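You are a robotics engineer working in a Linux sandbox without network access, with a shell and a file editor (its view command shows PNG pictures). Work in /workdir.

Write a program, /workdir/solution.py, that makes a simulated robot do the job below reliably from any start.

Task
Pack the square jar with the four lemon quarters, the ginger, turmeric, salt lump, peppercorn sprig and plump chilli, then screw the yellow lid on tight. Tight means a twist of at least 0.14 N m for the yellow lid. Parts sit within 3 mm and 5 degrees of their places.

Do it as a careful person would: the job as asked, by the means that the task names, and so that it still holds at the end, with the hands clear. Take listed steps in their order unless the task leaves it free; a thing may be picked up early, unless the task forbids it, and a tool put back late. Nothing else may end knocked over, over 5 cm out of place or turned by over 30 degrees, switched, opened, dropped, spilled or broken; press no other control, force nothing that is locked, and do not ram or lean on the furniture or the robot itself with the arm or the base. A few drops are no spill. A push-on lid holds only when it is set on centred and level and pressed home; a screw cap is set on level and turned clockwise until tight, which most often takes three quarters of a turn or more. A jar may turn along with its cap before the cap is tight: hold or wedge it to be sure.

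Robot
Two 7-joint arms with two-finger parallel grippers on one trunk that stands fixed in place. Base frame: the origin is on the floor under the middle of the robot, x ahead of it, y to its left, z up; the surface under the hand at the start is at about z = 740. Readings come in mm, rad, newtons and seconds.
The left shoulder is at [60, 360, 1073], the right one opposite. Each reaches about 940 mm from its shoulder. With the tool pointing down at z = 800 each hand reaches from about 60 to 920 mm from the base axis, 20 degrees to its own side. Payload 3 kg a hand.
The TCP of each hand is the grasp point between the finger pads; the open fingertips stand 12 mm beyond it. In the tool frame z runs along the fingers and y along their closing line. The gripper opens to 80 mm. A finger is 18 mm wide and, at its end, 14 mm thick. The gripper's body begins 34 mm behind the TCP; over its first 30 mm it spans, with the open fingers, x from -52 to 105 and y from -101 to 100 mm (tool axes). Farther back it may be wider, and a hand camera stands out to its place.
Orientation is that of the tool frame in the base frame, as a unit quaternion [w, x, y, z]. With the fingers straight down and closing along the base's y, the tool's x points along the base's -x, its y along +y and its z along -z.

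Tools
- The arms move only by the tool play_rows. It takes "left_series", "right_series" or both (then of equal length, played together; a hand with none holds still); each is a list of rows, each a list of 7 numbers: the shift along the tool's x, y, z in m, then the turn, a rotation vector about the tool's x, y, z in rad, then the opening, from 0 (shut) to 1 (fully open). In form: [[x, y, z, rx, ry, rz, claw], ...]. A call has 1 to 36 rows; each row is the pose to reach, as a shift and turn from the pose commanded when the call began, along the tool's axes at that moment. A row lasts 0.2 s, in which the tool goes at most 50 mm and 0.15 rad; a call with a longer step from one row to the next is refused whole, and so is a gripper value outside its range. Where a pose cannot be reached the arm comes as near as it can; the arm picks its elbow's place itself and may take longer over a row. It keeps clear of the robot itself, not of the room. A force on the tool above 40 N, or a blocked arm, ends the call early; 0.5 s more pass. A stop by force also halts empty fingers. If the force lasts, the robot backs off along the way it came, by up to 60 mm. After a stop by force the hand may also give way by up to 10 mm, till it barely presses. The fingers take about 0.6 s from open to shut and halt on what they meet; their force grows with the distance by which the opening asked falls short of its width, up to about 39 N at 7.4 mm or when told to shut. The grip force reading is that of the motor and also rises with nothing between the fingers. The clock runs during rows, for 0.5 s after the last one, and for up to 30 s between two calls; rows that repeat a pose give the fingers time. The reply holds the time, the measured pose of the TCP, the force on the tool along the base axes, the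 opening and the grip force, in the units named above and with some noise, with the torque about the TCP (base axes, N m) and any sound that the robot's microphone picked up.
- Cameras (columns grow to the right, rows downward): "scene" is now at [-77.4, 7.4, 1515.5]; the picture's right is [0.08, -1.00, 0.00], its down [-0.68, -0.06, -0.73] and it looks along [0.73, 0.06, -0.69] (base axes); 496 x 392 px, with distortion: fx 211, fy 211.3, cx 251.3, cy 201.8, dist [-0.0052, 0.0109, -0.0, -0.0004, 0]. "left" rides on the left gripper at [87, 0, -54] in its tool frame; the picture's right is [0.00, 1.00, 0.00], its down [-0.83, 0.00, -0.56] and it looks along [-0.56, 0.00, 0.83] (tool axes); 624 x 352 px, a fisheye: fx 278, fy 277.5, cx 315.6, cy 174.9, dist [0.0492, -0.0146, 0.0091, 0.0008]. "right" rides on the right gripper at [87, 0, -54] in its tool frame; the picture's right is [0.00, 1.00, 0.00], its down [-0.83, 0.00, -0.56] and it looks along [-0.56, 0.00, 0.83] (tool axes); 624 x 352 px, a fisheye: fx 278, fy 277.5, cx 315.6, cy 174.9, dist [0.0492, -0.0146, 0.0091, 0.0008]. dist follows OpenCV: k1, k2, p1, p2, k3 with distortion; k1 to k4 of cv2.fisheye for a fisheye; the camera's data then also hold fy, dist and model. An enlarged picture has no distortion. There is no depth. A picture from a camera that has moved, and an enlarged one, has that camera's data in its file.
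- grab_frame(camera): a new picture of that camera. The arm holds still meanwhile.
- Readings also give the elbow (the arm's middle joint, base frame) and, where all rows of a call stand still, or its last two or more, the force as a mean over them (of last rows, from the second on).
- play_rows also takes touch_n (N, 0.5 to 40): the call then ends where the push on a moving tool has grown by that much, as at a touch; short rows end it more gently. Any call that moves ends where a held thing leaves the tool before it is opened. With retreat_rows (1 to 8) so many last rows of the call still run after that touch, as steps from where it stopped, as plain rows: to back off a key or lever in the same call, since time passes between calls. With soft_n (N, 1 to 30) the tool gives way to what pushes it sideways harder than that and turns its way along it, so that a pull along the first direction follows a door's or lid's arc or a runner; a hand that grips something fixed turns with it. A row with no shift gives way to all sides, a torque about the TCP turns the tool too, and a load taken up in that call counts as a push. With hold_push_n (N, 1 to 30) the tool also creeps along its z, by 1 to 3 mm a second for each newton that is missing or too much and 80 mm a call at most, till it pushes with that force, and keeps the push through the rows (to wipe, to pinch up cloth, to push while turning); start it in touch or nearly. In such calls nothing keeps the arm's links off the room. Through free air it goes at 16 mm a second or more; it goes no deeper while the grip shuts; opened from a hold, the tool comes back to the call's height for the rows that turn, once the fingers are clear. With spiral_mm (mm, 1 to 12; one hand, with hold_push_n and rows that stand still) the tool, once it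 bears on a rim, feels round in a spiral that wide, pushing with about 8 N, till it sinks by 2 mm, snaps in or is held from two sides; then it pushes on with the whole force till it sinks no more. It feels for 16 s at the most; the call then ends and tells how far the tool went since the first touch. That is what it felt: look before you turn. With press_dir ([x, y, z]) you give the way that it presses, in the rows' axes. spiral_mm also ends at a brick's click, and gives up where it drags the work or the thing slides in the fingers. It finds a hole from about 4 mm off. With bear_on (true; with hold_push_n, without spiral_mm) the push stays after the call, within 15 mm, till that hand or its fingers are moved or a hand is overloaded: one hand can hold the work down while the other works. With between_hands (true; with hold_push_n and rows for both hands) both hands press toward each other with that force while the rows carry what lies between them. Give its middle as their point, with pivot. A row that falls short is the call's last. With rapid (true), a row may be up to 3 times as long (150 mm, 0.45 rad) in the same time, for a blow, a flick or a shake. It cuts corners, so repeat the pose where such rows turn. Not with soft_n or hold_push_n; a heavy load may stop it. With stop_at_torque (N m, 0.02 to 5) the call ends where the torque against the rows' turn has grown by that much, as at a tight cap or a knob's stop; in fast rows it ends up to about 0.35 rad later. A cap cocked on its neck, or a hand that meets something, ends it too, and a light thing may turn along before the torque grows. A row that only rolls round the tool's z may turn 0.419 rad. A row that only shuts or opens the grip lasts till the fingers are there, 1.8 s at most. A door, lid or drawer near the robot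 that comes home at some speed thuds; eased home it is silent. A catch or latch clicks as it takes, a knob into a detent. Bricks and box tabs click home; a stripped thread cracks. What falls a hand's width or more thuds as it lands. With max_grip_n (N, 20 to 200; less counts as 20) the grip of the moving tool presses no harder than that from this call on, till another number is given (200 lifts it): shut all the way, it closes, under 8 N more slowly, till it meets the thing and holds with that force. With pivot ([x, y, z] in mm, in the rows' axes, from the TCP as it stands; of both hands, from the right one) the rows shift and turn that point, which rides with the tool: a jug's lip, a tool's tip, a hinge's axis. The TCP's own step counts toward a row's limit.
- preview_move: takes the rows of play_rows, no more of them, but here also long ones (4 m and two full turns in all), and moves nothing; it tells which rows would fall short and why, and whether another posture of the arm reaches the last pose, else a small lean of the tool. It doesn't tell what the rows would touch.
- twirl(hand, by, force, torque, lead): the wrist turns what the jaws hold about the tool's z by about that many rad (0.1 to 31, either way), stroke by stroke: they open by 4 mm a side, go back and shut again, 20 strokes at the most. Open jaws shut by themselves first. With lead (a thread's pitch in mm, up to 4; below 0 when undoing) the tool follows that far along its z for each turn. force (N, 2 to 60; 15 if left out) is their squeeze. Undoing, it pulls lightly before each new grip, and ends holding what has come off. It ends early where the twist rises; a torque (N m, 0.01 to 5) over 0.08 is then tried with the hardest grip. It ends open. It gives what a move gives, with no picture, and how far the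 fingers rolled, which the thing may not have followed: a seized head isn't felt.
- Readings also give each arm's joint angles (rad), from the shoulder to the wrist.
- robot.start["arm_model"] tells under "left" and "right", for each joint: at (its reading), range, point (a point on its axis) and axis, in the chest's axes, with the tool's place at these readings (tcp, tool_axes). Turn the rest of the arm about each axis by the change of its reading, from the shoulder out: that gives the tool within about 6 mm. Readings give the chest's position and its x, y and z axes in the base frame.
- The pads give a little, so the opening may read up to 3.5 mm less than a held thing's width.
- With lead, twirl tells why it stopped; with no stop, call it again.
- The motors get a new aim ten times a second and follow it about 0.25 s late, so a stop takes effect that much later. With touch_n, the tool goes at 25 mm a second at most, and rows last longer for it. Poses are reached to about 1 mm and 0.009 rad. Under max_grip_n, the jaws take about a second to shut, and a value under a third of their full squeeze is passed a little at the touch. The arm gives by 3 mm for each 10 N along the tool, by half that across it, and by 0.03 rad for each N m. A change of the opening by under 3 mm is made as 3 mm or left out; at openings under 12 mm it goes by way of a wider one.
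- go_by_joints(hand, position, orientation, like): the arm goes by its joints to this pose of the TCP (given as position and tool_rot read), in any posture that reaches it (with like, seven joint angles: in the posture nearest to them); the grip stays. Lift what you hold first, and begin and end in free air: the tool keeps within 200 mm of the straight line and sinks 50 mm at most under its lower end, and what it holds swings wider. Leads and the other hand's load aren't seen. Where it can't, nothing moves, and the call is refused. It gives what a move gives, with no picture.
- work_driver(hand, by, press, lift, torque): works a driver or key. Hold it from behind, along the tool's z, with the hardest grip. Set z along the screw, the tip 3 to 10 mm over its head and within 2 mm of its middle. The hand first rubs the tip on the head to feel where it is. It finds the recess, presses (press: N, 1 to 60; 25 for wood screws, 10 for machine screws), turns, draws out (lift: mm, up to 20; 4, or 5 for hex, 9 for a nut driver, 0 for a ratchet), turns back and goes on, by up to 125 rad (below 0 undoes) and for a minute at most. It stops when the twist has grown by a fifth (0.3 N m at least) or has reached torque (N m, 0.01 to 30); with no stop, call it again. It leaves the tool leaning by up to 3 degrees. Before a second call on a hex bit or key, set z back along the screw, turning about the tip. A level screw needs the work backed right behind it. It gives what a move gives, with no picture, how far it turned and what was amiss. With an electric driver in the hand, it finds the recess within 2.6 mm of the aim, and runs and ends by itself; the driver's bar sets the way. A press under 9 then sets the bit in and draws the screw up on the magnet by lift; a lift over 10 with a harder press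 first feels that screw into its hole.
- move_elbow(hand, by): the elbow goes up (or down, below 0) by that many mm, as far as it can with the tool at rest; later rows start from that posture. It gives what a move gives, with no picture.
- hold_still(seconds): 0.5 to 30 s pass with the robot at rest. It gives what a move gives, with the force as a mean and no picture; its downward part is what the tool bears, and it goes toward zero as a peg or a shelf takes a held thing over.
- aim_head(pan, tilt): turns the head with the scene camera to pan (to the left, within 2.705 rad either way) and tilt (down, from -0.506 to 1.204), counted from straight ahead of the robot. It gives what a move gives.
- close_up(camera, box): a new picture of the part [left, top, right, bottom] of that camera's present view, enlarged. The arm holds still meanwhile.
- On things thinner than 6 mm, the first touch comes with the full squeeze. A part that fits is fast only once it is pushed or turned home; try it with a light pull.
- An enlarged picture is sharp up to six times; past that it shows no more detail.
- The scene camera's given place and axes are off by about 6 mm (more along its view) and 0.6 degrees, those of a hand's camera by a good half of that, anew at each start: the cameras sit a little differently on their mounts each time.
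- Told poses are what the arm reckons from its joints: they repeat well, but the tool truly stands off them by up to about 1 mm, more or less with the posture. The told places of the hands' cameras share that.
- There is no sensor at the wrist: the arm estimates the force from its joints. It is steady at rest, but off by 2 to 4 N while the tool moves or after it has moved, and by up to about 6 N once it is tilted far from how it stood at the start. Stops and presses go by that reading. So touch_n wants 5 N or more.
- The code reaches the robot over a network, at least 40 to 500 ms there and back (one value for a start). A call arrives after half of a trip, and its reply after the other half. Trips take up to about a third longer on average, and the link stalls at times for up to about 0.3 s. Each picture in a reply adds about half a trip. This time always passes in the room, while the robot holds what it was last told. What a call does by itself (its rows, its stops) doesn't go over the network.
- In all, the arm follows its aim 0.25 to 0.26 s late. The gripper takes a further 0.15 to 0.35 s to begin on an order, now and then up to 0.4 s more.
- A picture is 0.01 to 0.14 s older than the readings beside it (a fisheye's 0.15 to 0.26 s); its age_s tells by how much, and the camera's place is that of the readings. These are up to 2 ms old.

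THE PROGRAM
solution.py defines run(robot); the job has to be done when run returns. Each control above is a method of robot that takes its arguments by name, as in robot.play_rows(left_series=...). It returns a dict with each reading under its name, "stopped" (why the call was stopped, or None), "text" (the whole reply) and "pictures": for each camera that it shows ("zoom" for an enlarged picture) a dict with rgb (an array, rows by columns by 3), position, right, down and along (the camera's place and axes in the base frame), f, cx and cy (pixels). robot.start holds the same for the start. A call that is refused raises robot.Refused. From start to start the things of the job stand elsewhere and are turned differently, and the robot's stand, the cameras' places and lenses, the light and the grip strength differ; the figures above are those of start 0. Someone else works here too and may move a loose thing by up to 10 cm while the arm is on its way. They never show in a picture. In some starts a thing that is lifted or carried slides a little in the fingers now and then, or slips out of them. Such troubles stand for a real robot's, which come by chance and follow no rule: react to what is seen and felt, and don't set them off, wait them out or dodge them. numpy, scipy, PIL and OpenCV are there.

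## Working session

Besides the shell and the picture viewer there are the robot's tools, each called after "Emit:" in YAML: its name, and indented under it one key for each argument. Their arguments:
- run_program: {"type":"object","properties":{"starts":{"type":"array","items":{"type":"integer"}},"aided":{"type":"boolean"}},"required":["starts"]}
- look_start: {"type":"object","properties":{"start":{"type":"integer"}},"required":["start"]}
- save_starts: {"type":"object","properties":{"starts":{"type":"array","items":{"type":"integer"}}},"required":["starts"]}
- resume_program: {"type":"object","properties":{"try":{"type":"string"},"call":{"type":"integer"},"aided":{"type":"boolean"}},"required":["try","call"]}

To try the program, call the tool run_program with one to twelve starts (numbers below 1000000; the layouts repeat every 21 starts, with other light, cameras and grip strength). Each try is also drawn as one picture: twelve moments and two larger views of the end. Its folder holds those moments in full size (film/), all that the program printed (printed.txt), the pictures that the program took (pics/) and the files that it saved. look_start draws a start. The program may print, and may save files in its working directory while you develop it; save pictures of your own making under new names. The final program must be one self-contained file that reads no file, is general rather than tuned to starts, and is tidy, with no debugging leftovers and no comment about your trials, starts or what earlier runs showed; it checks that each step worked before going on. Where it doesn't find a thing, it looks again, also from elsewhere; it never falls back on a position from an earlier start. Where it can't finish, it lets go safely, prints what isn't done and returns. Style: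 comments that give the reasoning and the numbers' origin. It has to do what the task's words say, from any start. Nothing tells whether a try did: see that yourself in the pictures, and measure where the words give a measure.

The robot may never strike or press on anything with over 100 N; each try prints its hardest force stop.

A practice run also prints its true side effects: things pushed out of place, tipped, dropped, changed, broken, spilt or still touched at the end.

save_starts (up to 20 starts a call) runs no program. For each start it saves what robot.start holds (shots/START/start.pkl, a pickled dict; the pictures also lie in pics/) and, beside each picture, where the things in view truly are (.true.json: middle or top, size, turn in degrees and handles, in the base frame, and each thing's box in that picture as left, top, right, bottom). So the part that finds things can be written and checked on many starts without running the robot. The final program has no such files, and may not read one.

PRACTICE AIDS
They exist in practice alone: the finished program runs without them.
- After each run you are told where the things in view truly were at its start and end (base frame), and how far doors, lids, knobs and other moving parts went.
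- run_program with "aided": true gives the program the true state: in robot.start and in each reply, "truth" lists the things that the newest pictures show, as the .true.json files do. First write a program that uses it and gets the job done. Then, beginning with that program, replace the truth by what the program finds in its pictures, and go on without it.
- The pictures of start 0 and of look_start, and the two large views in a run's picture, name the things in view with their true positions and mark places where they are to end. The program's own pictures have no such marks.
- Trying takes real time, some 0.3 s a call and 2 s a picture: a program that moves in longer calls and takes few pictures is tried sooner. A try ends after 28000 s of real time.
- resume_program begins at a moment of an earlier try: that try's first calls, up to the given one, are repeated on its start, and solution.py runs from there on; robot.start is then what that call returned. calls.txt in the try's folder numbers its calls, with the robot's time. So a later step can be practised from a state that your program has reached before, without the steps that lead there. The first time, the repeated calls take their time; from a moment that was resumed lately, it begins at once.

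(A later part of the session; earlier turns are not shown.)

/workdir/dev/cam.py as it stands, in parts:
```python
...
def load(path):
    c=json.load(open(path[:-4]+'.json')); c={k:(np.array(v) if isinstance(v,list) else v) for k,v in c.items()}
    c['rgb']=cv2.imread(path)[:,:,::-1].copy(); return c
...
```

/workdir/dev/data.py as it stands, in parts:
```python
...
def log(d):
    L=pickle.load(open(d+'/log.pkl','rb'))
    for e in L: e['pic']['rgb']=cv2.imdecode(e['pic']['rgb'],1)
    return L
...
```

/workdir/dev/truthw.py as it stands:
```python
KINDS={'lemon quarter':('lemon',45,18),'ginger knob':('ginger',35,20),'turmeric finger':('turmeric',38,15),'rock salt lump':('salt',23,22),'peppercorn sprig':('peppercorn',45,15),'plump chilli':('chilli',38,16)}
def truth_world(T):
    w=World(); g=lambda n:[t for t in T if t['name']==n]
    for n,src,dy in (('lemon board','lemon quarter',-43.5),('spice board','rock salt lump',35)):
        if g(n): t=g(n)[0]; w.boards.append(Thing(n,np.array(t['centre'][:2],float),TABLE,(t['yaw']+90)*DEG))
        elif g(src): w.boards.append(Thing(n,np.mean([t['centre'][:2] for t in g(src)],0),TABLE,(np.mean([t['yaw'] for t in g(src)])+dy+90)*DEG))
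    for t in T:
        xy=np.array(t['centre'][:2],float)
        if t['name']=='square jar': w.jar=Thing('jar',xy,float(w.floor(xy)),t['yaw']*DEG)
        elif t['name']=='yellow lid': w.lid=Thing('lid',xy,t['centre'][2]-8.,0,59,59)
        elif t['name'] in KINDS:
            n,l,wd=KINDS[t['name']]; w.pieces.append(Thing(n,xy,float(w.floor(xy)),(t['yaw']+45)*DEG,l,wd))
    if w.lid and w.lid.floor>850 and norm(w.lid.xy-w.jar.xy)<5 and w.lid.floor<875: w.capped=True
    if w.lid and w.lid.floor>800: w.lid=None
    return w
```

```bash
cd /workdir && cat src/b_vision.py
```

```text
# ---------------------------------------------------------------- seeing

# Each surface's colour is a streak from pale to deep in (log red/green, log green/blue),
# taken relative to the table's, as measured on pictures in many lights.
COLOURS = {
    "pale": ((-0.02, 0.0), (0.06, 0.02)),            # table and white board
    "wood": ((0.26, 0.06), (0.38, 0.23)),            # the floor too
    "lemon": ((0.11, 0.27), (0.22, 1.6)),
    "ginger": ((0.21, 0.26), (0.26, 0.35)),
    "turmeric": ((0.46, 0.45), (0.55, 0.75)),
    "salt": ((0.12, -0.03), (0.19, -0.01)),
    "peppercorn": ((-0.02, 0.27), (-0.12, 0.75)),
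    "chilli": ((0.65, -0.03), (1.5, 0.22)),
    "lid": ((0.31, 0.6), (0.40, 1.4)),
}


class View:
    """A picture from a hand's camera, to be read at points in space."""

    def __init__(self, picture, tcp, tool, opening, loaded=False, mount=None, tilt=(0, 0, 0)):
        self.picture, self.tcp, self.tool, self.opening, self.loaded = picture, tcp, tool, opening, loaded
        tilt = Rotation.from_rotvec(tool @ tilt)
        self.axes = tilt.apply([picture[key] for key in ("right", "down", "along")])
        self.position = picture["position"] if mount is None else tcp + tilt.apply(tool @ mount)
        # In logarithms a shadow shifts all three colours alike; 12 keeps the grain down.
        self.logs = np.log(picture["rgb"].astype(np.float32) + 12)
        self.grey = self.logs.mean(-1)

    def project(self, points):
        x, y, z = np.moveaxis((points - self.position) @ self.axes.T, -1, 0)
        camera, radius = self.picture, np.hypot(x, y) + 1e-9
        angle = np.arctan2(radius, z)
        scale = angle * np.polyval([*camera["dist"][::-1], 1], angle ** 2) / radius
        return np.stack([camera["cx"] + camera["f"] * x * scale, camera["cy"] + camera["fy"] * y * scale], -1)

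    def sample(self, points, image):
        pixels = np.moveaxis(self.project(points), -1, 0)[::-1]
        layers = np.moveaxis(np.atleast_3d(image), -1, 0)
        values = np.stack([ndimage.map_coordinates(layer, pixels, order=1, mode="nearest") for layer in layers], -1)
        return values if image.ndim == 3 else values[..., 0]

    def shows(self, points):
        """Whether the points are in the lens's circle and not behind the fingers or their load."""
        pixels, size = self.project(points), np.array(self.grey.shape[::-1])
        inside = ((pixels > 0) & (pixels < size - 1)).all(-1) & (norm(pixels - size / 2) < 0.49 * size[0])
        eye, ray = (self.position - self.tcp) @ self.tool, (points - self.position) @ self.tool
        ray /= np.maximum(-ray[..., :1], 1e-3)
        if self.loaded:
            return inside & (eye[2] + (eye[0] - 32) * ray[..., 2] > 18)
        between = np.abs(eye[1] + (eye[0] + 9) * ray[..., 1]) < self.opening / 2 - 1
        return inside & (between | (eye[2] + (eye[0] - 9) * ray[..., 2] > 12))

    def crosses(self, points, xy, radius, top):
        """Whether the lines of sight to the points run through a cylinder on the table."""
        slant = (points - self.position)[..., :2] / (self.position[2] - points[..., 2:])
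        offset, ray = xy - self.position[:2] - slant * (self.position[2] - top), slant * (top - TABLE)
        along = np.clip((offset * ray).sum(-1) / ((ray ** 2).sum(-1) + 1e-9), 0, 1)
        return norm(offset - along[..., None] * ray) < radius

    @cached_property
    def tints(self):
        """The two colour ratios and the brightness, against the table's. The table is
        the greener half of what is bright but not overexposed."""
        tints = np.dstack([-np.diff(self.logs), self.logs.max(-1)])
        points = at(grid(AREA, 8), TABLE)
        seen = self.sample(points[self.shows(points)], tints)
        seen = seen[seen[:, 2] < max(np.log(260), np.percentile(seen[:, 2], 30))]
        seen = seen[(seen[:, 2] > np.percentile(seen[:, 2], 90) - 0.5)]
        return tints - np.median(seen[seen[:, 0] <= np.median(seen[:, 0])], 0)

    @cached_property
    def kinds(self):
        """For each pixel, the number of the nearest of COLOURS."""
        gaps = []
        for pale, deep in np.array(list(COLOURS.values())):
            offset, streak = self.tints[..., :2] - pale, deep - pale
            gaps.append(norm(offset - np.clip(offset @ streak / (streak @ streak), 0, 1)[..., None] * streak))
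        return np.argmin(gaps, 0)

    @cached_property
    def yellow(self):
        """0 on table and wood, 1 on the lid in light or shade, and in between at its edge."""
        return np.clip(self.tints[..., 1] / 0.25 - 1, 0, 1)

    def mask(self, *names):
        return np.isin(self.kinds, [list(COLOURS).index(name) for name in names]).astype(np.float32)


def grid(box, step):
    return np.stack(np.meshgrid(np.arange(*box[:2], step), np.arange(*box[2:], step), indexing="ij"), -1)


def around(xy, half):
    return xy[0] - half, xy[0] + half, xy[1] - half, xy[1] + half


def polish(score, start, size):
    """The maximum of a score near the start, and its value."""
    simplex = start + np.vstack([np.zeros(len(start)), np.diag(np.broadcast_to(size, len(start)))])
    found = optimize.minimize(lambda x: -score(x), start, method="Nelder-Mead",
                              options={"initial_simplex": simplex, "xatol": 0.02, "fatol": 1.0})
    return found.x, -found.fun


# The line along which a black pad meets its grey finger, from the pad's face (tool frame).
PAD = np.array([[8.7, 9.0, 9.5], [8.7, 9.0, -5.0], [-9.3, 9.0, -5.0]])


def find_mount(view):
    """Where a camera sits in the tool's frame, from where it sees its own fingers."""
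    edge = np.vstack([np.linspace(a, b, 21)[2:-2] for a, b in zip(PAD, PAD[1:])]) + [0, view.opening / 2, 0]
    edge = np.vstack([edge, edge * [1, -1, 1]])
    outward = np.sign(edge) * [0, 1, 0]

    def contrast(shifts, reach):
        finger, pad = (view.sample(view.tcp + (edge - shifts[..., None, :] + side * outward) @ view.tool.T, view.grey)
                       for side in (reach, -reach))
        return np.minimum(finger - pad, 1.2).mean(-1)

    shifts = np.stack(combinations(*[np.arange(-14, 14.1)] * 3), -1)
    shift, _ = polish(lambda shift: contrast(shift, 0.4), shifts[contrast(shifts, 0.9).argmax()], 0.4)
    return view.tool.T @ (view.position - view.tcp) + shift


def find_tilt(views, points):
    """How a camera is tilted about the TCP (tool frame), from the places that two views
    from opposite sides give for one point: the right tilt makes them agree."""
    axes = views[0].axes[:2] @ views[0].tool

    def gap(tilt):
        rays = [Rotation.from_rotvec(view.tool @ (tilt @ axes)).apply(p - view.tcp) for view, p in zip(views, points)]
        a, b = (view.tcp + ray * (p[2] - view.tcp[2]) / ray[2] for view, ray, p in zip(views, rays, points))
        return (a - b)[:2]

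    return optimize.least_squares(gap, np.zeros(2)).x @ axes


def lid_score(view, middle, axes, reach):
    """How well a lid's outline shows, its lower edge being round `middle`. Its wall is
    always yellow; its top may mirror the room, so at the far edge any step counts."""
    eye = ((view.position - middle) @ axes)[..., None, :2]
    toward, half = azimuth(eye), np.arccos(LID_RADIUS / np.maximum(norm(eye), LID_RADIUS))
    fan = np.linspace(-1, 1, 20)

    def step(image, angles, height, tilt):
        outward = heading(toward + angles)
        inner, outer = (view.sample(middle[..., None, :] + at((LID_RADIUS + side) * outward, height + side * tilt) @ axes.T, image)
                        for side in (-reach, reach))
        return inner - outer

    near = step(view.yellow, fan * half, 0, -1)
    sides = step(view.yellow, np.sign(fan) * half, np.abs(fan) * LID_HEIGHT, 0)
    far = np.tanh(norm(step(view.logs, np.pi + fan * (np.pi - half), LID_HEIGHT, 1)) / 0.6)
    return (near + sides / 2 + far).mean(-1) / 2.5


def find_lid(view, box, floor):
    """The lid, if it rests at that height: a yellow disc of the right size."""
    cells = grid(box, 2)
    points = at(cells, floor + LID_HEIGHT / 2)
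    radius = norm(grid((-40, 41, -40, 41), 2))
    disc = (radius < 26) / (radius < 26).sum() - (radius > 36) / (radius > 36).sum()
    fit = cv2.filter2D(view.sample(points, view.yellow) * view.shows(points), -1, disc, borderType=cv2.BORDER_CONSTANT)
    xy = cells[np.unravel_index(fit.argmax(), fit.shape)]
    for reach in (3, 1):
        xy, score = polish(lambda xy: lid_score(view, at(xy, floor), np.eye(3), reach), xy, reach)
    if fit.max() > 0.5 and score > 0.45:
        return Thing("lid", xy, floor, 0, 2 * LID_RADIUS, 2 * LID_RADIUS, doubt=1 - score)
    return None


def find_held_lid(view, aim, lean):
    """The lid in the fingers, where it can slide along the pads and tip about their
    line: the middle of its lower edge (tool frame), and the lean that holds it level."""
    def score(slide, tip, reach):
        middle = view.tcp + (aim + np.insert(slide, 1, 0, -1)) @ view.tool.T
        return lid_score(view, middle, view.tool @ tool_axes(0, lean + tip * DEG).T, reach)

    slides = grid((-16, 17, -12, 13), 2.0).reshape(-1, 2)
    tip = max(range(-30, 31, 3), key=lambda tip: score(slides, tip, 1.2).max())
    found, _ = polish(lambda x: score(x[:2], x[2], 0.4), np.r_[slides[score(slides, tip, 1.2).argmax()], tip], 1.5)
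    return aim + [found[0], 0, found[1]], lean + found[2] * DEG


def rim_score(view, xy, reach):
    """How well the jar's neck shows at these places, from three arcs: the near rim is
    dark against the mouth, so is the foot of the far wall, and the far rim is the
    last edge before the plain table. The radii are those that fit its pictures best."""
    toward = azimuth(view.position[:2] - xy)[..., None]

    def arc(middle, half, radius, z, sides=(-reach, reach)):
        outward = heading(toward + (middle + np.linspace(-half, half, 15)) * DEG)
        return np.diff([view.sample(at(xy[..., None, :] + (radius + side) * outward, z), view.grey) for side in sides], axis=0)

    near = np.tanh(-arc(0, 75, 22.7, RIM)[0] / 0.4)
    wall = np.tanh(-arc(180, 55, 21.3, RIM - 12)[0] / 0.6)
    far = np.tanh(np.abs(arc(180, 105, 25.4, RIM, (-reach, reach, reach + 2, reach + 4))) / 0.3)
    return (near + wall / 2 + far[0] - far[1:].mean(0)).mean(-1) / 2.5 * view.shows(at(xy, RIM))


def find_jar(views, known):
    """The open jar. Its neck scores 0.4 to 0.8 and other edges up to 0.4, so unless it
    shows well near where it was, the whole table is searched."""
    def score(xy, reach):
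        return np.mean([rim_score(view, xy, reach) for view in views], 0)

    for box in [around(known.xy, 30), AREA] if known else [AREA]:
        places = grid(box, 3).reshape(-1, 2)
        starts = places[np.argsort(-score(places, 2))[:5]]
        xy, value = max((polish(lambda xy: score(xy, 1.2), xy, 1.5) for xy in starts), key=lambda found: found[1])
        if value > 0.5:
            break
    return Thing("jar", xy, doubt=1 - value) if value > 0.35 else None


def jar_angle(views, xy):
    """The direction of the jar's sides. Its floor, 13 mm up, shows as a dark square
    with round corners, of which each view gives the sides toward it."""
    normals = np.repeat(np.arange(0, 360, 90), 12) + np.tile([0] * 9 + [22.5, 45, 67.5], 4)
    side = np.vstack([np.c_[np.full(9, 13), np.linspace(-13, 13, 9)], np.full((3, 2), 13)])
    core = np.vstack([side @ turn2(quarter * np.pi / 2).T for quarter in range(4)])
    middles = grid(around(xy, 5), 1.0).reshape(-1, 1, 2)

    def contrast(view, angle):
        outward, toward = heading(normals * DEG + angle), view.position[:2] - xy
        weights = np.clip(3 * (outward @ toward / norm(toward) - 0.1), 0, 1)
        inner, outer = (view.sample(at(middles + core @ turn2(angle).T + radius * outward, TABLE + 13), view.grey)
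                        for radius in (10.8, 13.2))
        return np.average(np.tanh((outer - inner) / 0.6), 1, weights).max()

    return max(np.arange(0, 90, 3) * DEG, key=lambda angle: sum(contrast(view, angle) for view in views))


def find_boards(views, known):
    """The dark and the white board, each by the step in shade along its outline.
    The white one is only a little brighter and redder than the table."""
    cells = grid(AREA, 2)
    points = at(cells, TABLE + BOARD_THICK)
    weights = np.array([view.shows(points) / norm(view.position - points) ** 4 for view in views]) + 1e-20
    wood = np.average([view.sample(points, view.mask("wood")) for view in views], 0, weights)
    white = np.average([view.sample(points, view.mask("pale", "salt") * (view.tints @ [4, 0, 1]) / 0.2)
                        for view in views], 0, weights)
    along = np.linspace(-0.85, 0.85, 8)
    edge = np.vstack([np.c_[np.full(8, side), along][:, ::order] for side in (-1, 1) for order in (-1, 1)])
    outward = np.where(np.abs(edge) == 1, edge, 0)
    boards = []
    for name, shade in (("dark board", 2 * wood), ("white board", white)):
        def contrast(xy, angle, reach):
            inner, outer = ((xy[..., None, :] + (edge * BOARD_HALF + side * outward) @ turn2(angle).T - cells[0, 0]) / 2
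                            for side in (-reach, reach))
            inner, outer = (ndimage.map_coordinates(shade, np.moveaxis(p, -1, 0), order=1, mode="nearest") for p in (inner, outer))
            return np.tanh(inner - outer).mean(-1) - (World(boards=boards).board_gap(xy) < BOARD_HALF[1] - 5)

        starts = [(b.xy, b.angle) for b in known if b.name == name and contrast(b.xy, b.angle, 5) > 0.5]
        if not starts:
            places = cells[40:-40:4, 40:-40:4].reshape(-1, 2)
            starts = [(places[contrast(places, angle, 7).argmax()], angle) for angle in np.arange(0, 180, 5) * DEG]
        xy, angle = max(starts, key=lambda start: contrast(*start, 7))
        found, score = polish(lambda x: contrast(x[:2], x[2] * DEG, 3), np.r_[xy, angle / DEG], 3)
        if score > 0.25:
            boards.append(Thing(name, found[:2], TABLE, found[2] * DEG, doubt=1 - score))
    return boards


def blobs(share):
    """The patches where the share is over a half, without slivers under 7 mm."""
    mask = (ndimage.gaussian_filter(share, 2) > 0.5).astype(np.uint8)
    labels, count = ndimage.label(cv2.morphologyEx(mask, cv2.MORPH_OPEN, cv2.getStructuringElement(cv2.MORPH_ELLIPSE, (7, 7))))
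    return [labels == label for label in range(1, count + 1)]


def find_pieces(view, box, world):
    """The pieces in the box; doubtful where seen at a slant or partly hidden."""
    cells = grid(box, 1.0)
    points = at(cells, TABLE + BOARD_THICK + 8)
    slants = (cells - view.position[:2]) / (view.position[2] - points[..., 2:])
    clear = view.shows(points) & ~view.crosses(points, world.jar.xy, JAR_CORNER + 2, RIM + 8)
    if world.lid:
        clear &= ~view.crosses(points, world.lid.xy, LID_RADIUS + 3, world.lid.floor + LID_HEIGHT)
    shares = {name: view.sample(points, view.mask(name)) * clear for name in COLOURS}
    shares["lemon"] += shares["lid"]
    # Salt is faintly pink, but so is the sheen on wood. There it stands out by being brighter.
    dark = World(boards=[b for b in world.boards if b.name == "dark board"]).board_gap(cells + 8 * slants) < -4
    light = view.sample(points, view.grey)
    brighter = light - cv2.medianBlur((40 * light).astype(np.uint8), 51) / 40 > 0.25
    shares["salt"] = np.where(dark, brighter * (shares["salt"] + shares["pale"] + shares["wood"]), shares["salt"])
    found = []
    for blob in blobs(shares["salt"]) + blobs(sum(shares[name] for name in WANTED if name != "salt")):
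        # The sprig is all edge, and on wood its edges blur to the colour of lemon or ginger.
        name = max(WANTED, key=lambda name: shares[name][blob].sum() * (3 if name == "peppercorn" else 1))
        length, width = SIZES[name]
        fill = blob.sum() / (length * width)
        if not 0.3 < fill < 2.2 or blob[[0, -1]].any() or blob[:, [0, -1]].any():
            continue
        # Seen at a slant, a piece seems stretched that way, and farther off if it lies lower.
        xy, slant = cells[blob].mean(0), slants[blob].mean(0)
        floor = float(world.floor(xy + 8 * slant))
        axis = np.linalg.eigh(np.cov(cells[blob].T) - 12 * np.outer(slant, slant))[1][:, 1]
        hidden = (ndimage.binary_dilation(blob, iterations=3) & ~clear).any()
        found.append(Thing(name, xy + slant * (TABLE + BOARD_THICK - floor), floor, azimuth(axis), length, width,
                           doubt=norm(slant) + 2 * hidden + 4 * abs(np.log(fill)) ** 2))
    return found


def surest(things):
    return min(filter(None, things), key=lambda thing: thing.doubt, default=None)


def see_world(views, old):
    """All that the views show. Of the old world it keeps only the jar's turn."""
    world = World(boards=find_boards(views, old.boards))
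    lid = surest(find_lid(view, AREA, floor) for view in views for floor in (TABLE, CAPPED))
    world.capped = lid is not None and lid.floor == CAPPED
    if lid and not world.capped:
        world.lid = surest(find_lid(view, around(lid.xy, 60), float(world.floor(lid.xy))) for view in views)
    world.jar = Thing("jar", lid.xy) if world.capped else find_jar(views, old.jar)
    if world.jar is None:
        raise Trouble("the jar is not in sight")
    for piece in sorted((p for view in views for p in find_pieces(view, PIECE_AREA, world)), key=lambda p: p.doubt):
        if all(norm(piece.xy - other.xy) > (22 if piece.name == other.name else 12) for other in world.pieces):
            world.pieces.append(piece)
    return world


def see_again(view, thing, world):
    """The thing in a close view, if it is within 8 mm of where it was seen before."""
    if thing.name in WANTED:
        found = [piece for piece in find_pieces(view, around(thing.xy, 45), world) if piece.name == thing.name]
    elif thing.name == "lid" or world.capped:
        found = [find_lid(view, around(thing.xy, 60), CAPPED if world.capped else thing.floor)]
    else:
        found = [find_jar([view], thing)]
    return surest(seen for seen in found if seen and norm(seen.xy - thing.xy) < 8)
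```

```bash
cd /workdir && ls runs/017_start15; cat runs/017_start15/printed.txt | head -50; grep -v "turned" runs/017_start15/out.txt
```

```text
calls.txt
film
film.png
log.pkl
out.txt
pics
printed.txt
solution.py
       calibrate (array([ 91.6,  -0.1, -55.9]), array([-0.4, -0.2, -0.3])) (array([ 87. ,  -3.4, -54. ]), array([-0.2, -0.1, -0.1]))
       survey #8  jar 1.9/0 | lid 0.8 | tur 4.3 | chi 1.7 | lem 3.0 | gin 1.6 | pep 1.6 | sal 1.0 | lem 3.3 | lem 2.2 | lem 2.0 boards ['0.07', '0.03'] jar 0.52
[40] #8 fetch lemon [739.4 353. ] left facing -357 lean 30 cost 0.0
       confirm lem 2.6 doubt 0.56 
       fetch width 15.0 15.0
       confirm jar 0.6/12 doubt 0.39 
       survey #12  jar 2.0/0 | lid 1.5 | tur 4.8 | gin 3.5 | lem 3.5 | sal 4.8 | chi 1.7 | pep 3.6 | lem 3.8 | lem 3.7 boards ['0.07', '0.06'] jar 0.56
[86] #12 fetch lemon [745.7 272. ] left facing -339 lean 30 cost 0.4
       confirm lem 2.4 doubt 0.62 
       fetch width 15.2 15.1
       confirm jar 0.9/12 doubt 0.38 
       survey #16  jar 1.7/0 | lid 1.7 | tur 4.7 | gin 1.7 | sal 2.6 | chi 1.8 | pep 2.5 | lem 3.8 | lem 3.7 boards ['0.07', '0.05'] jar 0.50
[127] #16 fetch lemon [830.3 367.7] left facing -343 lean 30 cost 0.0
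       confirm lem 2.5 doubt 0.56 
       fetch width 14.7 14.6
       confirm jar 0.8/12 doubt 0.40 
       survey #20  jar 1.5/0 | lid 1.9 | tur 3.7 | gin 3.8 | sal 5.1 | chi 1.0 | pep 3.3 | lem 4.0 boards ['0.06', '0.06'] jar 0.54
[169] #20 fetch lemon [841.  294.6] left facing -5 lean 30 cost 0.2
       confirm lem 3.2 doubt 0.54 
       fetch width 14.7 14.6
       confirm jar 0.6/12 doubt 0.40 
       survey #24  jar 1.3/0 | lid 1.9 | tur 3.9 | gin 3.9 | sal 5.3 | chi 1.8 | pep 2.9 boards ['0.06', '0.06'] jar 0.53
[212] #24 fetch ginger [722.    2.4] left facing -6 lean 30 cost 1.2
       confirm gin 2.8 doubt 0.35 
       fetch width 20.3 20.3
       confirm jar 0.3/12 doubt 0.40 
       survey #28  jar 1.4/0 | lid 1.8 | tur 4.0 | sal 4.6 | chi 0.9 | pep 3.6 boards ['0.07', '0.05'] jar 0.51
[256] #28 fetch turmeric [707.  -85.9] right facing -1 lean 30 cost 1.0
       confirm tur 4.4 doubt 0.33 
       fetch width 13.5 13.0
       confirm jar 1.4/12 doubt 0.39 
       survey #32  jar 1.5/0 | lid 2.4 | sal 3.9 | chi 0.7 | pep 2.1 boards ['0.06', '0.05'] jar 0.48
[300] #32 fetch salt [776.7 -53.9] right facing -47 lean 10 cost 1.1
       confirm sal 3.5 doubt 0.66 
       fetch width 24.5 24.5
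       confirm jar 0.8/12 doubt 0.40 
       survey #36  jar 1.6/0 | lid 2.4 | chi 1.5 | pep 2.4 boards ['0.06', '0.05'] jar 0.51
[340] #36 move_jar [807.1 102.4] [780. 120.]
       confirm jar 0.9/12 doubt 0.23 
   [367] moved square jar [807.0, 104.0, 804.0] -> [781.0, 120.0, 804.0] yaw -102.0 -102.0 tilt 0
       survey #39  jar 1.9/0 | lid 1.6 | chi 0.9 | pep 3.1 boards ['0.07', '0.05'] jar 0.47
[370] #39 fetch peppercorn [842.5 -23.9] right facing 7 lean 30 cost 1.6
       confirm pep 1.4 doubt 0.44 
       fetch width 12.8 12.4
       confirm jar 1.3/12 doubt 0.41 
       survey #43  jar 1.5/0 | lid 2.5 | chi 0.8 boards ['0.06', '0.05'] jar 0.44
[416] #43 fetch chilli [ 821.  -117.8] right facing -15 lean 30 cost 0.8
       confirm chi 0.5 doubt 0.34 
       fetch width 13.5 13.5
       confirm jar 1.2/12 doubt 0.42 
       survey #49  jar 1.3/0 | lid 1.8 boards ['0.06', '0.03'] jar 0.47
[474] #49 fetch lid [705.3 122.3] left facing 165 lean -24 cost 4.0
       confirm lid 0.4 doubt 0.07 
       fetch width 58.0 58.0
held lid [ 0.3  0.  -1.1] -0.785467668738196
       confirm jar 1.1/12 doubt 0.22 
   [507] play_rows ['slide', 'set_lid', 'step'] stopped in row 21 (left hand): the force on the tool changed by as much as was asked; the commanded pose now lies on the row's line, as far along as the tool got []
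lid set True [ 0.5 -0.4  0.3] [-1.9  0.3 -2.4]
   [512] moved yellow lid [783.0, 119.0, 955.0] -> [783.0, 121.0, 867.0] yaw -143.0 -143.0 tilt 0
       survey #54 capped jar 4.4/0 boards ['0.06', '0.05'] jar 0.00
[515] #54 screw
       confirm lid 1.5 doubt 0.29 
       confirm lid 1.0 doubt 0.10 
   [654] play_rows ['stroke', 'screw', 'g'] stopped in row 3 (left hand): the torque grew by the amount asked; the commanded pose is now the measured one []
   [670] moved yellow lid [783.0, 121.0, 867.0] -> [784.0, 121.0, 863.0] yaw -143.0 -144.0 tilt 0
       survey #58 capped jar 1.8/1 boards ['0.05', '0.05'] jar 0.00
[673] #58 move_jar [784.5 119.3] [807.1 102.4]
       confirm lid 1.3 doubt 0.07 
   [696] moved yellow lid [784.0, 121.0, 863.0] -> [808.0, 102.0, 863.0] yaw -144.0 -145.0 tilt 0
   [696] moved square jar [784.0, 121.0, 804.0] -> [808.0, 102.0, 804.0] yaw -103.0 -103.0 tilt 0
       survey #61 capped jar 1.8/1 boards ['0.06', '0.05'] jar 0.00
end 706.4 cpu 67 [('plump ', 796.0), ('lemon ', 769.0), ('ginger', 772.0), ('pepper', 794.0), ('rock s', 781.0), ('turmer', 781.0)]
```

```bash
cd /workdir && wc -l runs/017_start15/calls.txt && sed -n 1,12p runs/017_start15/calls.txt && awk '{print}' runs/017_start15/calls.txt | sed -n 115,240p | cut -c1-150; ls runs/017_start15/film runs/017_start15/pics | head -40
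```

```text
342 runs/017_start15/calls.txt
1 3.6 s go_by_joints
2 8.2 s go_by_joints
3 8.3 s grab_frame
4 10.7 s go_by_joints
5 13.7 s go_by_joints
6 13.7 s grab_frame
7 18.7 s go_by_joints
8 18.8 s grab_frame
9 22.0 s go_by_joints
10 22.1 s grab_frame
11 22.6 s grab_frame
12 22.7 s grab_frame
115 252.9 s play_rows
116 253.0 s grab_frame
117 255.8 s go_by_joints
118 255.9 s grab_frame
119 264.2 s go_by_joints
120 269.0 s go_by_joints
121 270.4 s play_rows
122 276.0 s play_rows
123 276.1 s grab_frame
124 277.3 s play_rows
125 279.0 s play_rows
126 280.2 s play_rows
127 282.2 s play_rows
128 286.5 s go_by_joints
129 286.6 s grab_frame
130 288.4 s play_rows
131 290.4 s play_rows
132 291.6 s play_rows
133 292.7 s play_rows
134 295.1 s go_by_joints
135 296.7 s play_rows
136 296.8 s grab_frame
137 300.0 s go_by_joints
138 300.1 s grab_frame
139 306.1 s go_by_joints
140 310.1 s go_by_joints
141 311.4 s play_rows
142 317.1 s play_rows
143 317.2 s grab_frame
144 318.4 s play_rows
145 320.1 s play_rows
146 321.5 s play_rows
147 323.7 s play_rows
148 327.0 s go_by_joints
149 327.1 s grab_frame
150 328.8 s play_rows
151 330.8 s play_rows
152 332.2 s play_rows
153 333.4 s play_rows
154 335.8 s go_by_joints
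155 336.9 s play_rows
156 337.0 s grab_frame
157 340.2 s go_by_joints
158 340.3 s grab_frame
159 347.8 s go_by_joints
160 350.6 s go_by_joints
161 351.9 s play_rows
162 352.0 s grab_frame
163 353.4 s play_rows
164 355.4 s play_rows
165 357.1 s play_rows
166 358.1 s play_rows
167 359.3 s play_rows
168 360.2 s play_rows
169 361.8 s play_rows
170 363.2 s play_rows
171 365.6 s go_by_joints
172 366.6 s play_rows
173 366.7 s grab_frame
174 369.5 s go_by_joints
175 369.6 s grab_frame
176 375.8 s go_by_joints
177 381.0 s go_by_joints
178 382.7 s play_rows
179 388.4 s play_rows
180 388.4 s grab_frame
181 389.6 s play_rows
182 391.4 s play_rows
183 392.6 s play_rows
184 394.6 s play_rows
185 396.3 s play_rows
186 397.9 s play_rows
187 399.4 s play_rows
188 401.0 s play_rows
189 402.6 s play_rows
190 402.7 s grab_frame
191 404.4 s play_rows
192 406.4 s play_rows
193 407.6 s play_rows
194 408.8 s play_rows
195 411.1 s go_by_joints
196 412.5 s play_rows
197 412.6 s grab_frame
198 415.8 s go_by_joints
199 415.9 s grab_frame
200 422.1 s go_by_joints
201 426.8 s go_by_joints
202 428.4 s play_rows
203 434.1 s play_rows
204 434.1 s grab_frame
205 435.4 s play_rows
206 437.1 s play_rows
207 438.3 s play_rows
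208 440.3 s play_rows
209 445.6 s go_by_joints
210 445.7 s grab_frame
211 447.2 s play_rows
212 449.3 s play_rows
213 450.5 s play_rows
214 451.8 s play_rows
215 454.2 s go_by_joints
216 455.8 s play_rows
217 455.9 s grab_frame
218 459.1 s go_by_joints
219 459.2 s grab_frame
220 464.2 s go_by_joints
221 468.9 s go_by_joints
222 469.0 s grab_frame
223 471.4 s go_by_joints
224 474.4 s go_by_joints
225 474.4 s grab_frame
226 481.4 s go_by_joints
227 484.5 s go_by_joints
228 485.5 s play_rows
229 491.5 s play_rows
230 491.6 s grab_frame
231 492.7 s play_rows
232 494.5 s play_rows
233 496.2 s play_rows
234 498.2 s play_rows
235 498.3 s grab_frame
236 499.9 s go_by_joints
237 499.9 s grab_frame
238 501.2 s play_rows
239 502.1 s play_rows
240 507.2 s play_rows
runs/017_start15/film:
00_0s.png
01_30s.png
02_72s.png
03_98s.png
04_123s.png
05_165s.png
06_225s.png
07_286s.png
08_367s.png
09_459s.png
10_600s.png
11_706s.png

runs/017_start15/pics:
000_left.json
000_left.png
000_right.json
000_right.png
000_scene.json
000_scene.png
004_left.json
004_left.png
008_right.json
008_right.png
011_right.json
011_right.png
013_left.json
013_left.png
014_left.json
014_left.png
015_right.json
015_right.png
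019_left.json
019_left.png
023_right.json
023_right.png
030_left.json
030_left.png
037_left.json
```

View /workdir/runs/017_start15/film.png

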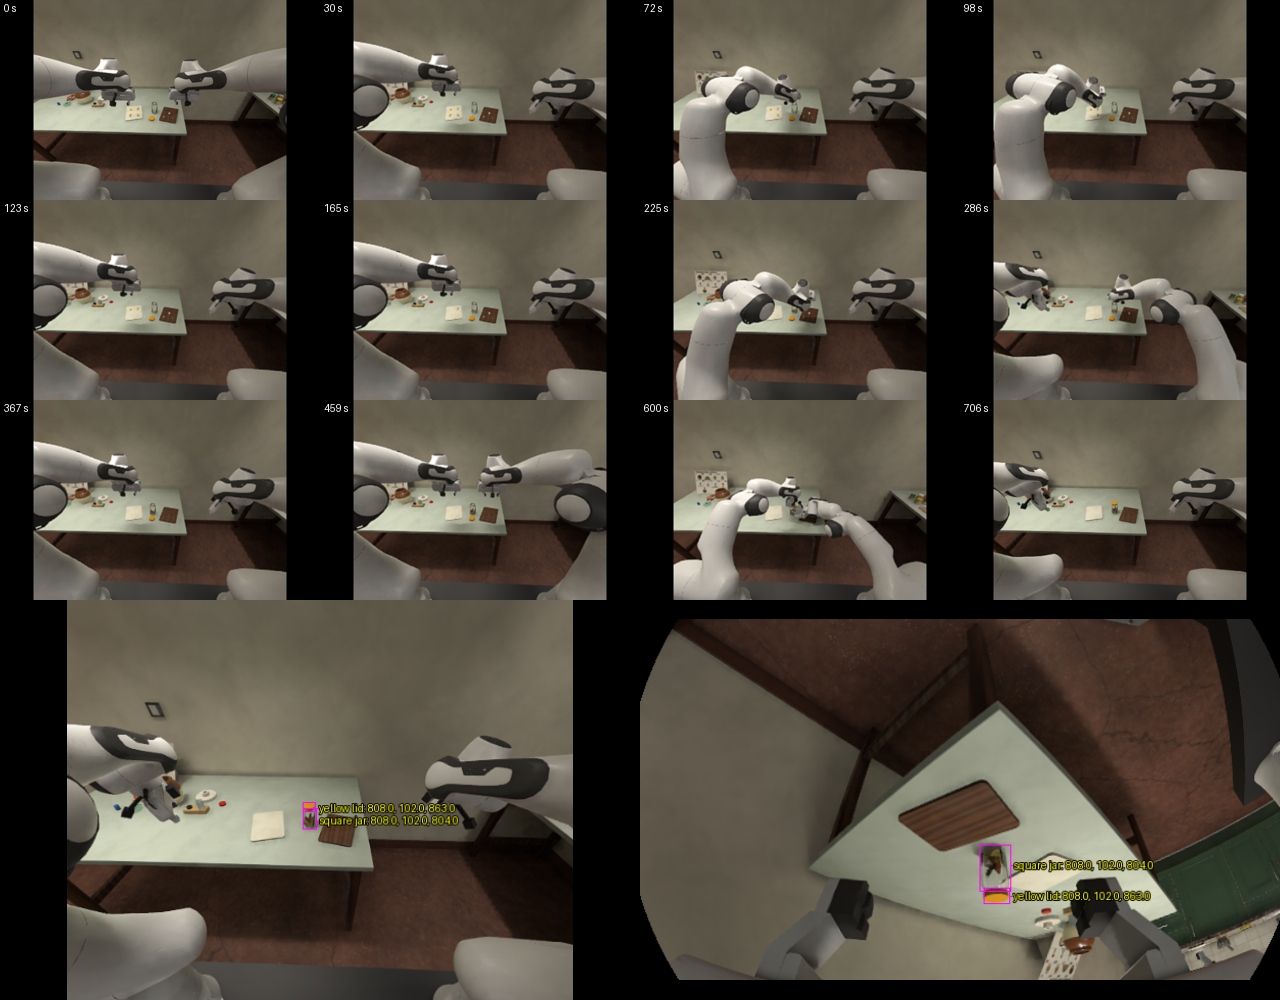

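```bash
cd /workdir && cat dev/data.py; cat > /tmp/gf.py <<'E'
import pickle,glob,sys
for d in sorted(glob.glob('/workdir/runs/01[67]_start*')):
    L=pickle.load(open(d+'/log.pkl','rb'))
    print(d[-12:],' '.join('%s/%s %.1f %.0fN |'%(e['load'][:3],e['cam'][0],e['reading'][e['cam']+'_gripper_width'],e['reading'][e['cam']+'_gripper_force']) for e in L if e['load'] and 'drop_in' in e['tags']))
E
python /tmp/gf.py
```

```text
import pickle,glob,cv2,numpy as np
def runs(pat='0*'):
    return sorted(d[:-8] for d in glob.glob(f'/workdir/runs/{pat}/log.pkl') if d.split('/')[-2]>='014')
def log(d):
    L=pickle.load(open(d+'/log.pkl','rb'))
    for e in L: e['pic']['rgb']=cv2.imdecode(e['pic']['rgb'],1)
    return L
def save(path,ims,cols,W=None):
    if W: ims=[cv2.resize(i,(W,int(i.shape[0]*W/i.shape[1])),interpolation=cv2.INTER_AREA if W<i.shape[1] else cv2.INTER_CUBIC) for i in ims]
    H=max(i.shape[0] for i in ims); W=max(i.shape[1] for i in ims); R=-(-len(ims)//cols)
    o=np.zeros((R*H,cols*W,3),np.uint8)
    for k,i in enumerate(ims): o[k//cols*H:k//cols*H+i.shape[0],k%cols*W:k%cols*W+i.shape[1]]=np.clip(i,0,255)
    cv2.imwrite(path,o[:,:,::-1])
exec(open('/workdir/src/a_head.py').read()+open('/workdir/src/b_vision.py').read()+open('/workdir/dev/truthw.py').read(),globals())
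np.set_printoptions(precision=2,suppress=True,linewidth=170)
def mkview(pic,r,h,cal=(None,(0,0,0)),loaded=False):
    return View(pic,np.array(r[h+'_position']),Rotation.from_quat(r[h+'_tool_rot'],scalar_first=True).as_matrix(),r[h+'_gripper_width'],loaded,*cal)
def view(e,cal=(None,(0,0,0))): return mkview(e['pic'],e['reading'],e['cam'],cal,bool(e['load']) and e['reading'][e['cam']+'_gripper_force']>5)
def start(s): return pickle.load(open(f'/workdir/shots/{s}/start.pkl','rb'))

def mounts(d,L=None):
    import os
    if os.path.exists(d+'/cal.pkl'): return pickle.load(open(d+'/cal.pkl','rb'))
    L=L or log(d); S=start(int(d.split('start')[1])); out={}
    for h in HANDS:
        m=find_mount(mkview(S['pictures'][h],S,h))
        vs=[view(e,(m,(0,0,0))) for e in L[:8] if e['cam']==h and e['kind']!='zoom']
        lids=[find_lid(v,AREA,TABLE) for v in vs]
        t=find_tilt(vs,[at(l.xy,748) for l in lids]) if all(lids) else np.zeros(3)
        print(d,h,m,t/DEG,[l and l.xy for l in lids])
        out[h]=(m,t)
    pickle.dump(out,open(d+'/cal.pkl','wb')); return out
def tr(e,name):
    t=[t for t in e['truth'] if t['name']==name]; return t[0] if t else None
def ortho(v,xy,z,half,res,img=None):
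    g=np.arange(-half,half+res/2,res); G=np.stack(np.meshgrid(g,g,indexing='ij'),-1)
    return v.sample(at(xy+G,z),v.picture['rgb'].astype(np.float32) if img is None else img)
RING=heading(np.arange(0,360,7.5)*DEG)
s/016_start0 lem/l 14.9 18N | lem/l 14.9 19N | lem/l 14.9 19N | lem/l 14.6 19N | gin/r 22.1 19N | tur/r 14.2 19N | sal/r 23.3 18N | pep/r 13.0 17N | chi/r 13.4 19N |
/017_start10 lem/l 15.4 18N | lem/l 15.4 18N | lem/l 14.6 18N | lem/l 15.7 19N | gin/r 19.7 19N | tur/r 14.0 18N | sal/r 19.4 20N | pep/l 13.0 18N | chi/r 13.8 19N |
/017_start12 lem/l 15.2 17N | lem/l 15.6 16N | lem/l 14.8 17N | lem/l 15.2 17N | gin/r 20.9 18N | tur/r 14.1 16N | sal/r 20.9 20N | pep/r 13.3 17N | chi/r 13.7 18N |
/017_start13 lem/l 15.4 18N | lem/l 15.1 17N | lem/l 15.0 18N | lem/l 15.4 18N | gin/r 21.2 20N | tur/r 13.8 19N | sal/r 20.0 18N | pep/r 13.0 19N | chi/r 13.6 19N |
/017_start14 lem/l 14.8 16N | lem/l 15.0 16N | lem/l 15.2 16N | lem/l 14.8 19N | gin/r 20.5 17N | tur/r 13.9 17N | sal/r 18.2 18N | pep/l 13.3 16N | chi/r 13.7 16N |
/017_start15 lem/l 14.7 21N | lem/l 15.0 21N | lem/l 14.5 21N | lem/l 14.6 21N | gin/l 20.3 21N | tur/r 12.9 21N | sal/r 24.5 21N | pep/r 12.2 21N | chi/r 13.5 21N |
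/017_start17 lem/l 15.1 18N | lem/l 15.3 20N | lem/l 15.1 19N | lem/l 15.0 19N | gin/r 17.5 20N | tur/r 14.0 20N | sal/r 24.8 17N | pep/r 12.9 18N | chi/r 13.4 20N |
/017_start18 lem/l 15.6 17N | lem/l 15.8 17N | lem/l 15.0 19N | lem/l 15.6 16N | gin/l 20.3 17N | tur/r 14.1 16N | sal/r 22.6 19N | pep/r 13.3 18N | chi/r 13.5 17N |
/017_start19 lem/l 15.5 15N | lem/l 14.8 16N | lem/l 15.5 15N | lem/l 15.2 17N | gin/l 20.4 16N | tur/r 14.1 18N | sal/r 23.7 18N | pep/r 13.3 16N | chi/r 13.7 15N |
/017_start20 lem/l 15.3 16N | lem/l 14.7 16N | lem/l 15.0 18N | lem/l 15.3 18N | gin/r 19.2 19N | tur/r 14.1 17N | sal/r 19.2 19N | pep/l 12.9 17N | chi/r 13.8 17N |
/017_start22 lem/l 14.8 19N | lem/l 15.3 18N | lem/l 15.1 18N | lem/l 15.4 18N | gin/r 21.1 20N | tur/r 14.1 18N | sal/r 24.6 19N | pep/r 13.0 17N | chi/r 13.4 20N |
s/017_start6 lem/l 15.3 15N | lem/l 15.0 17N | lem/l 15.4 16N | lem/l 14.5 17N | gin/r 20.1 16N | tur/r 14.1 15N | sal/r 23.8 16N | pep/r 13.3 16N | chi/r 13.9 16N |
s/017_start9 lem/l 14.9 19N | lem/l 14.6 19N | lem/l 14.6 18N | lem/l 14.6 18N | gin/r 21.4 18N | tur/r 13.9 18N | sal/r 23.6 19N | pep/r 13.0 20N | chi/r 13.6 19N |
```

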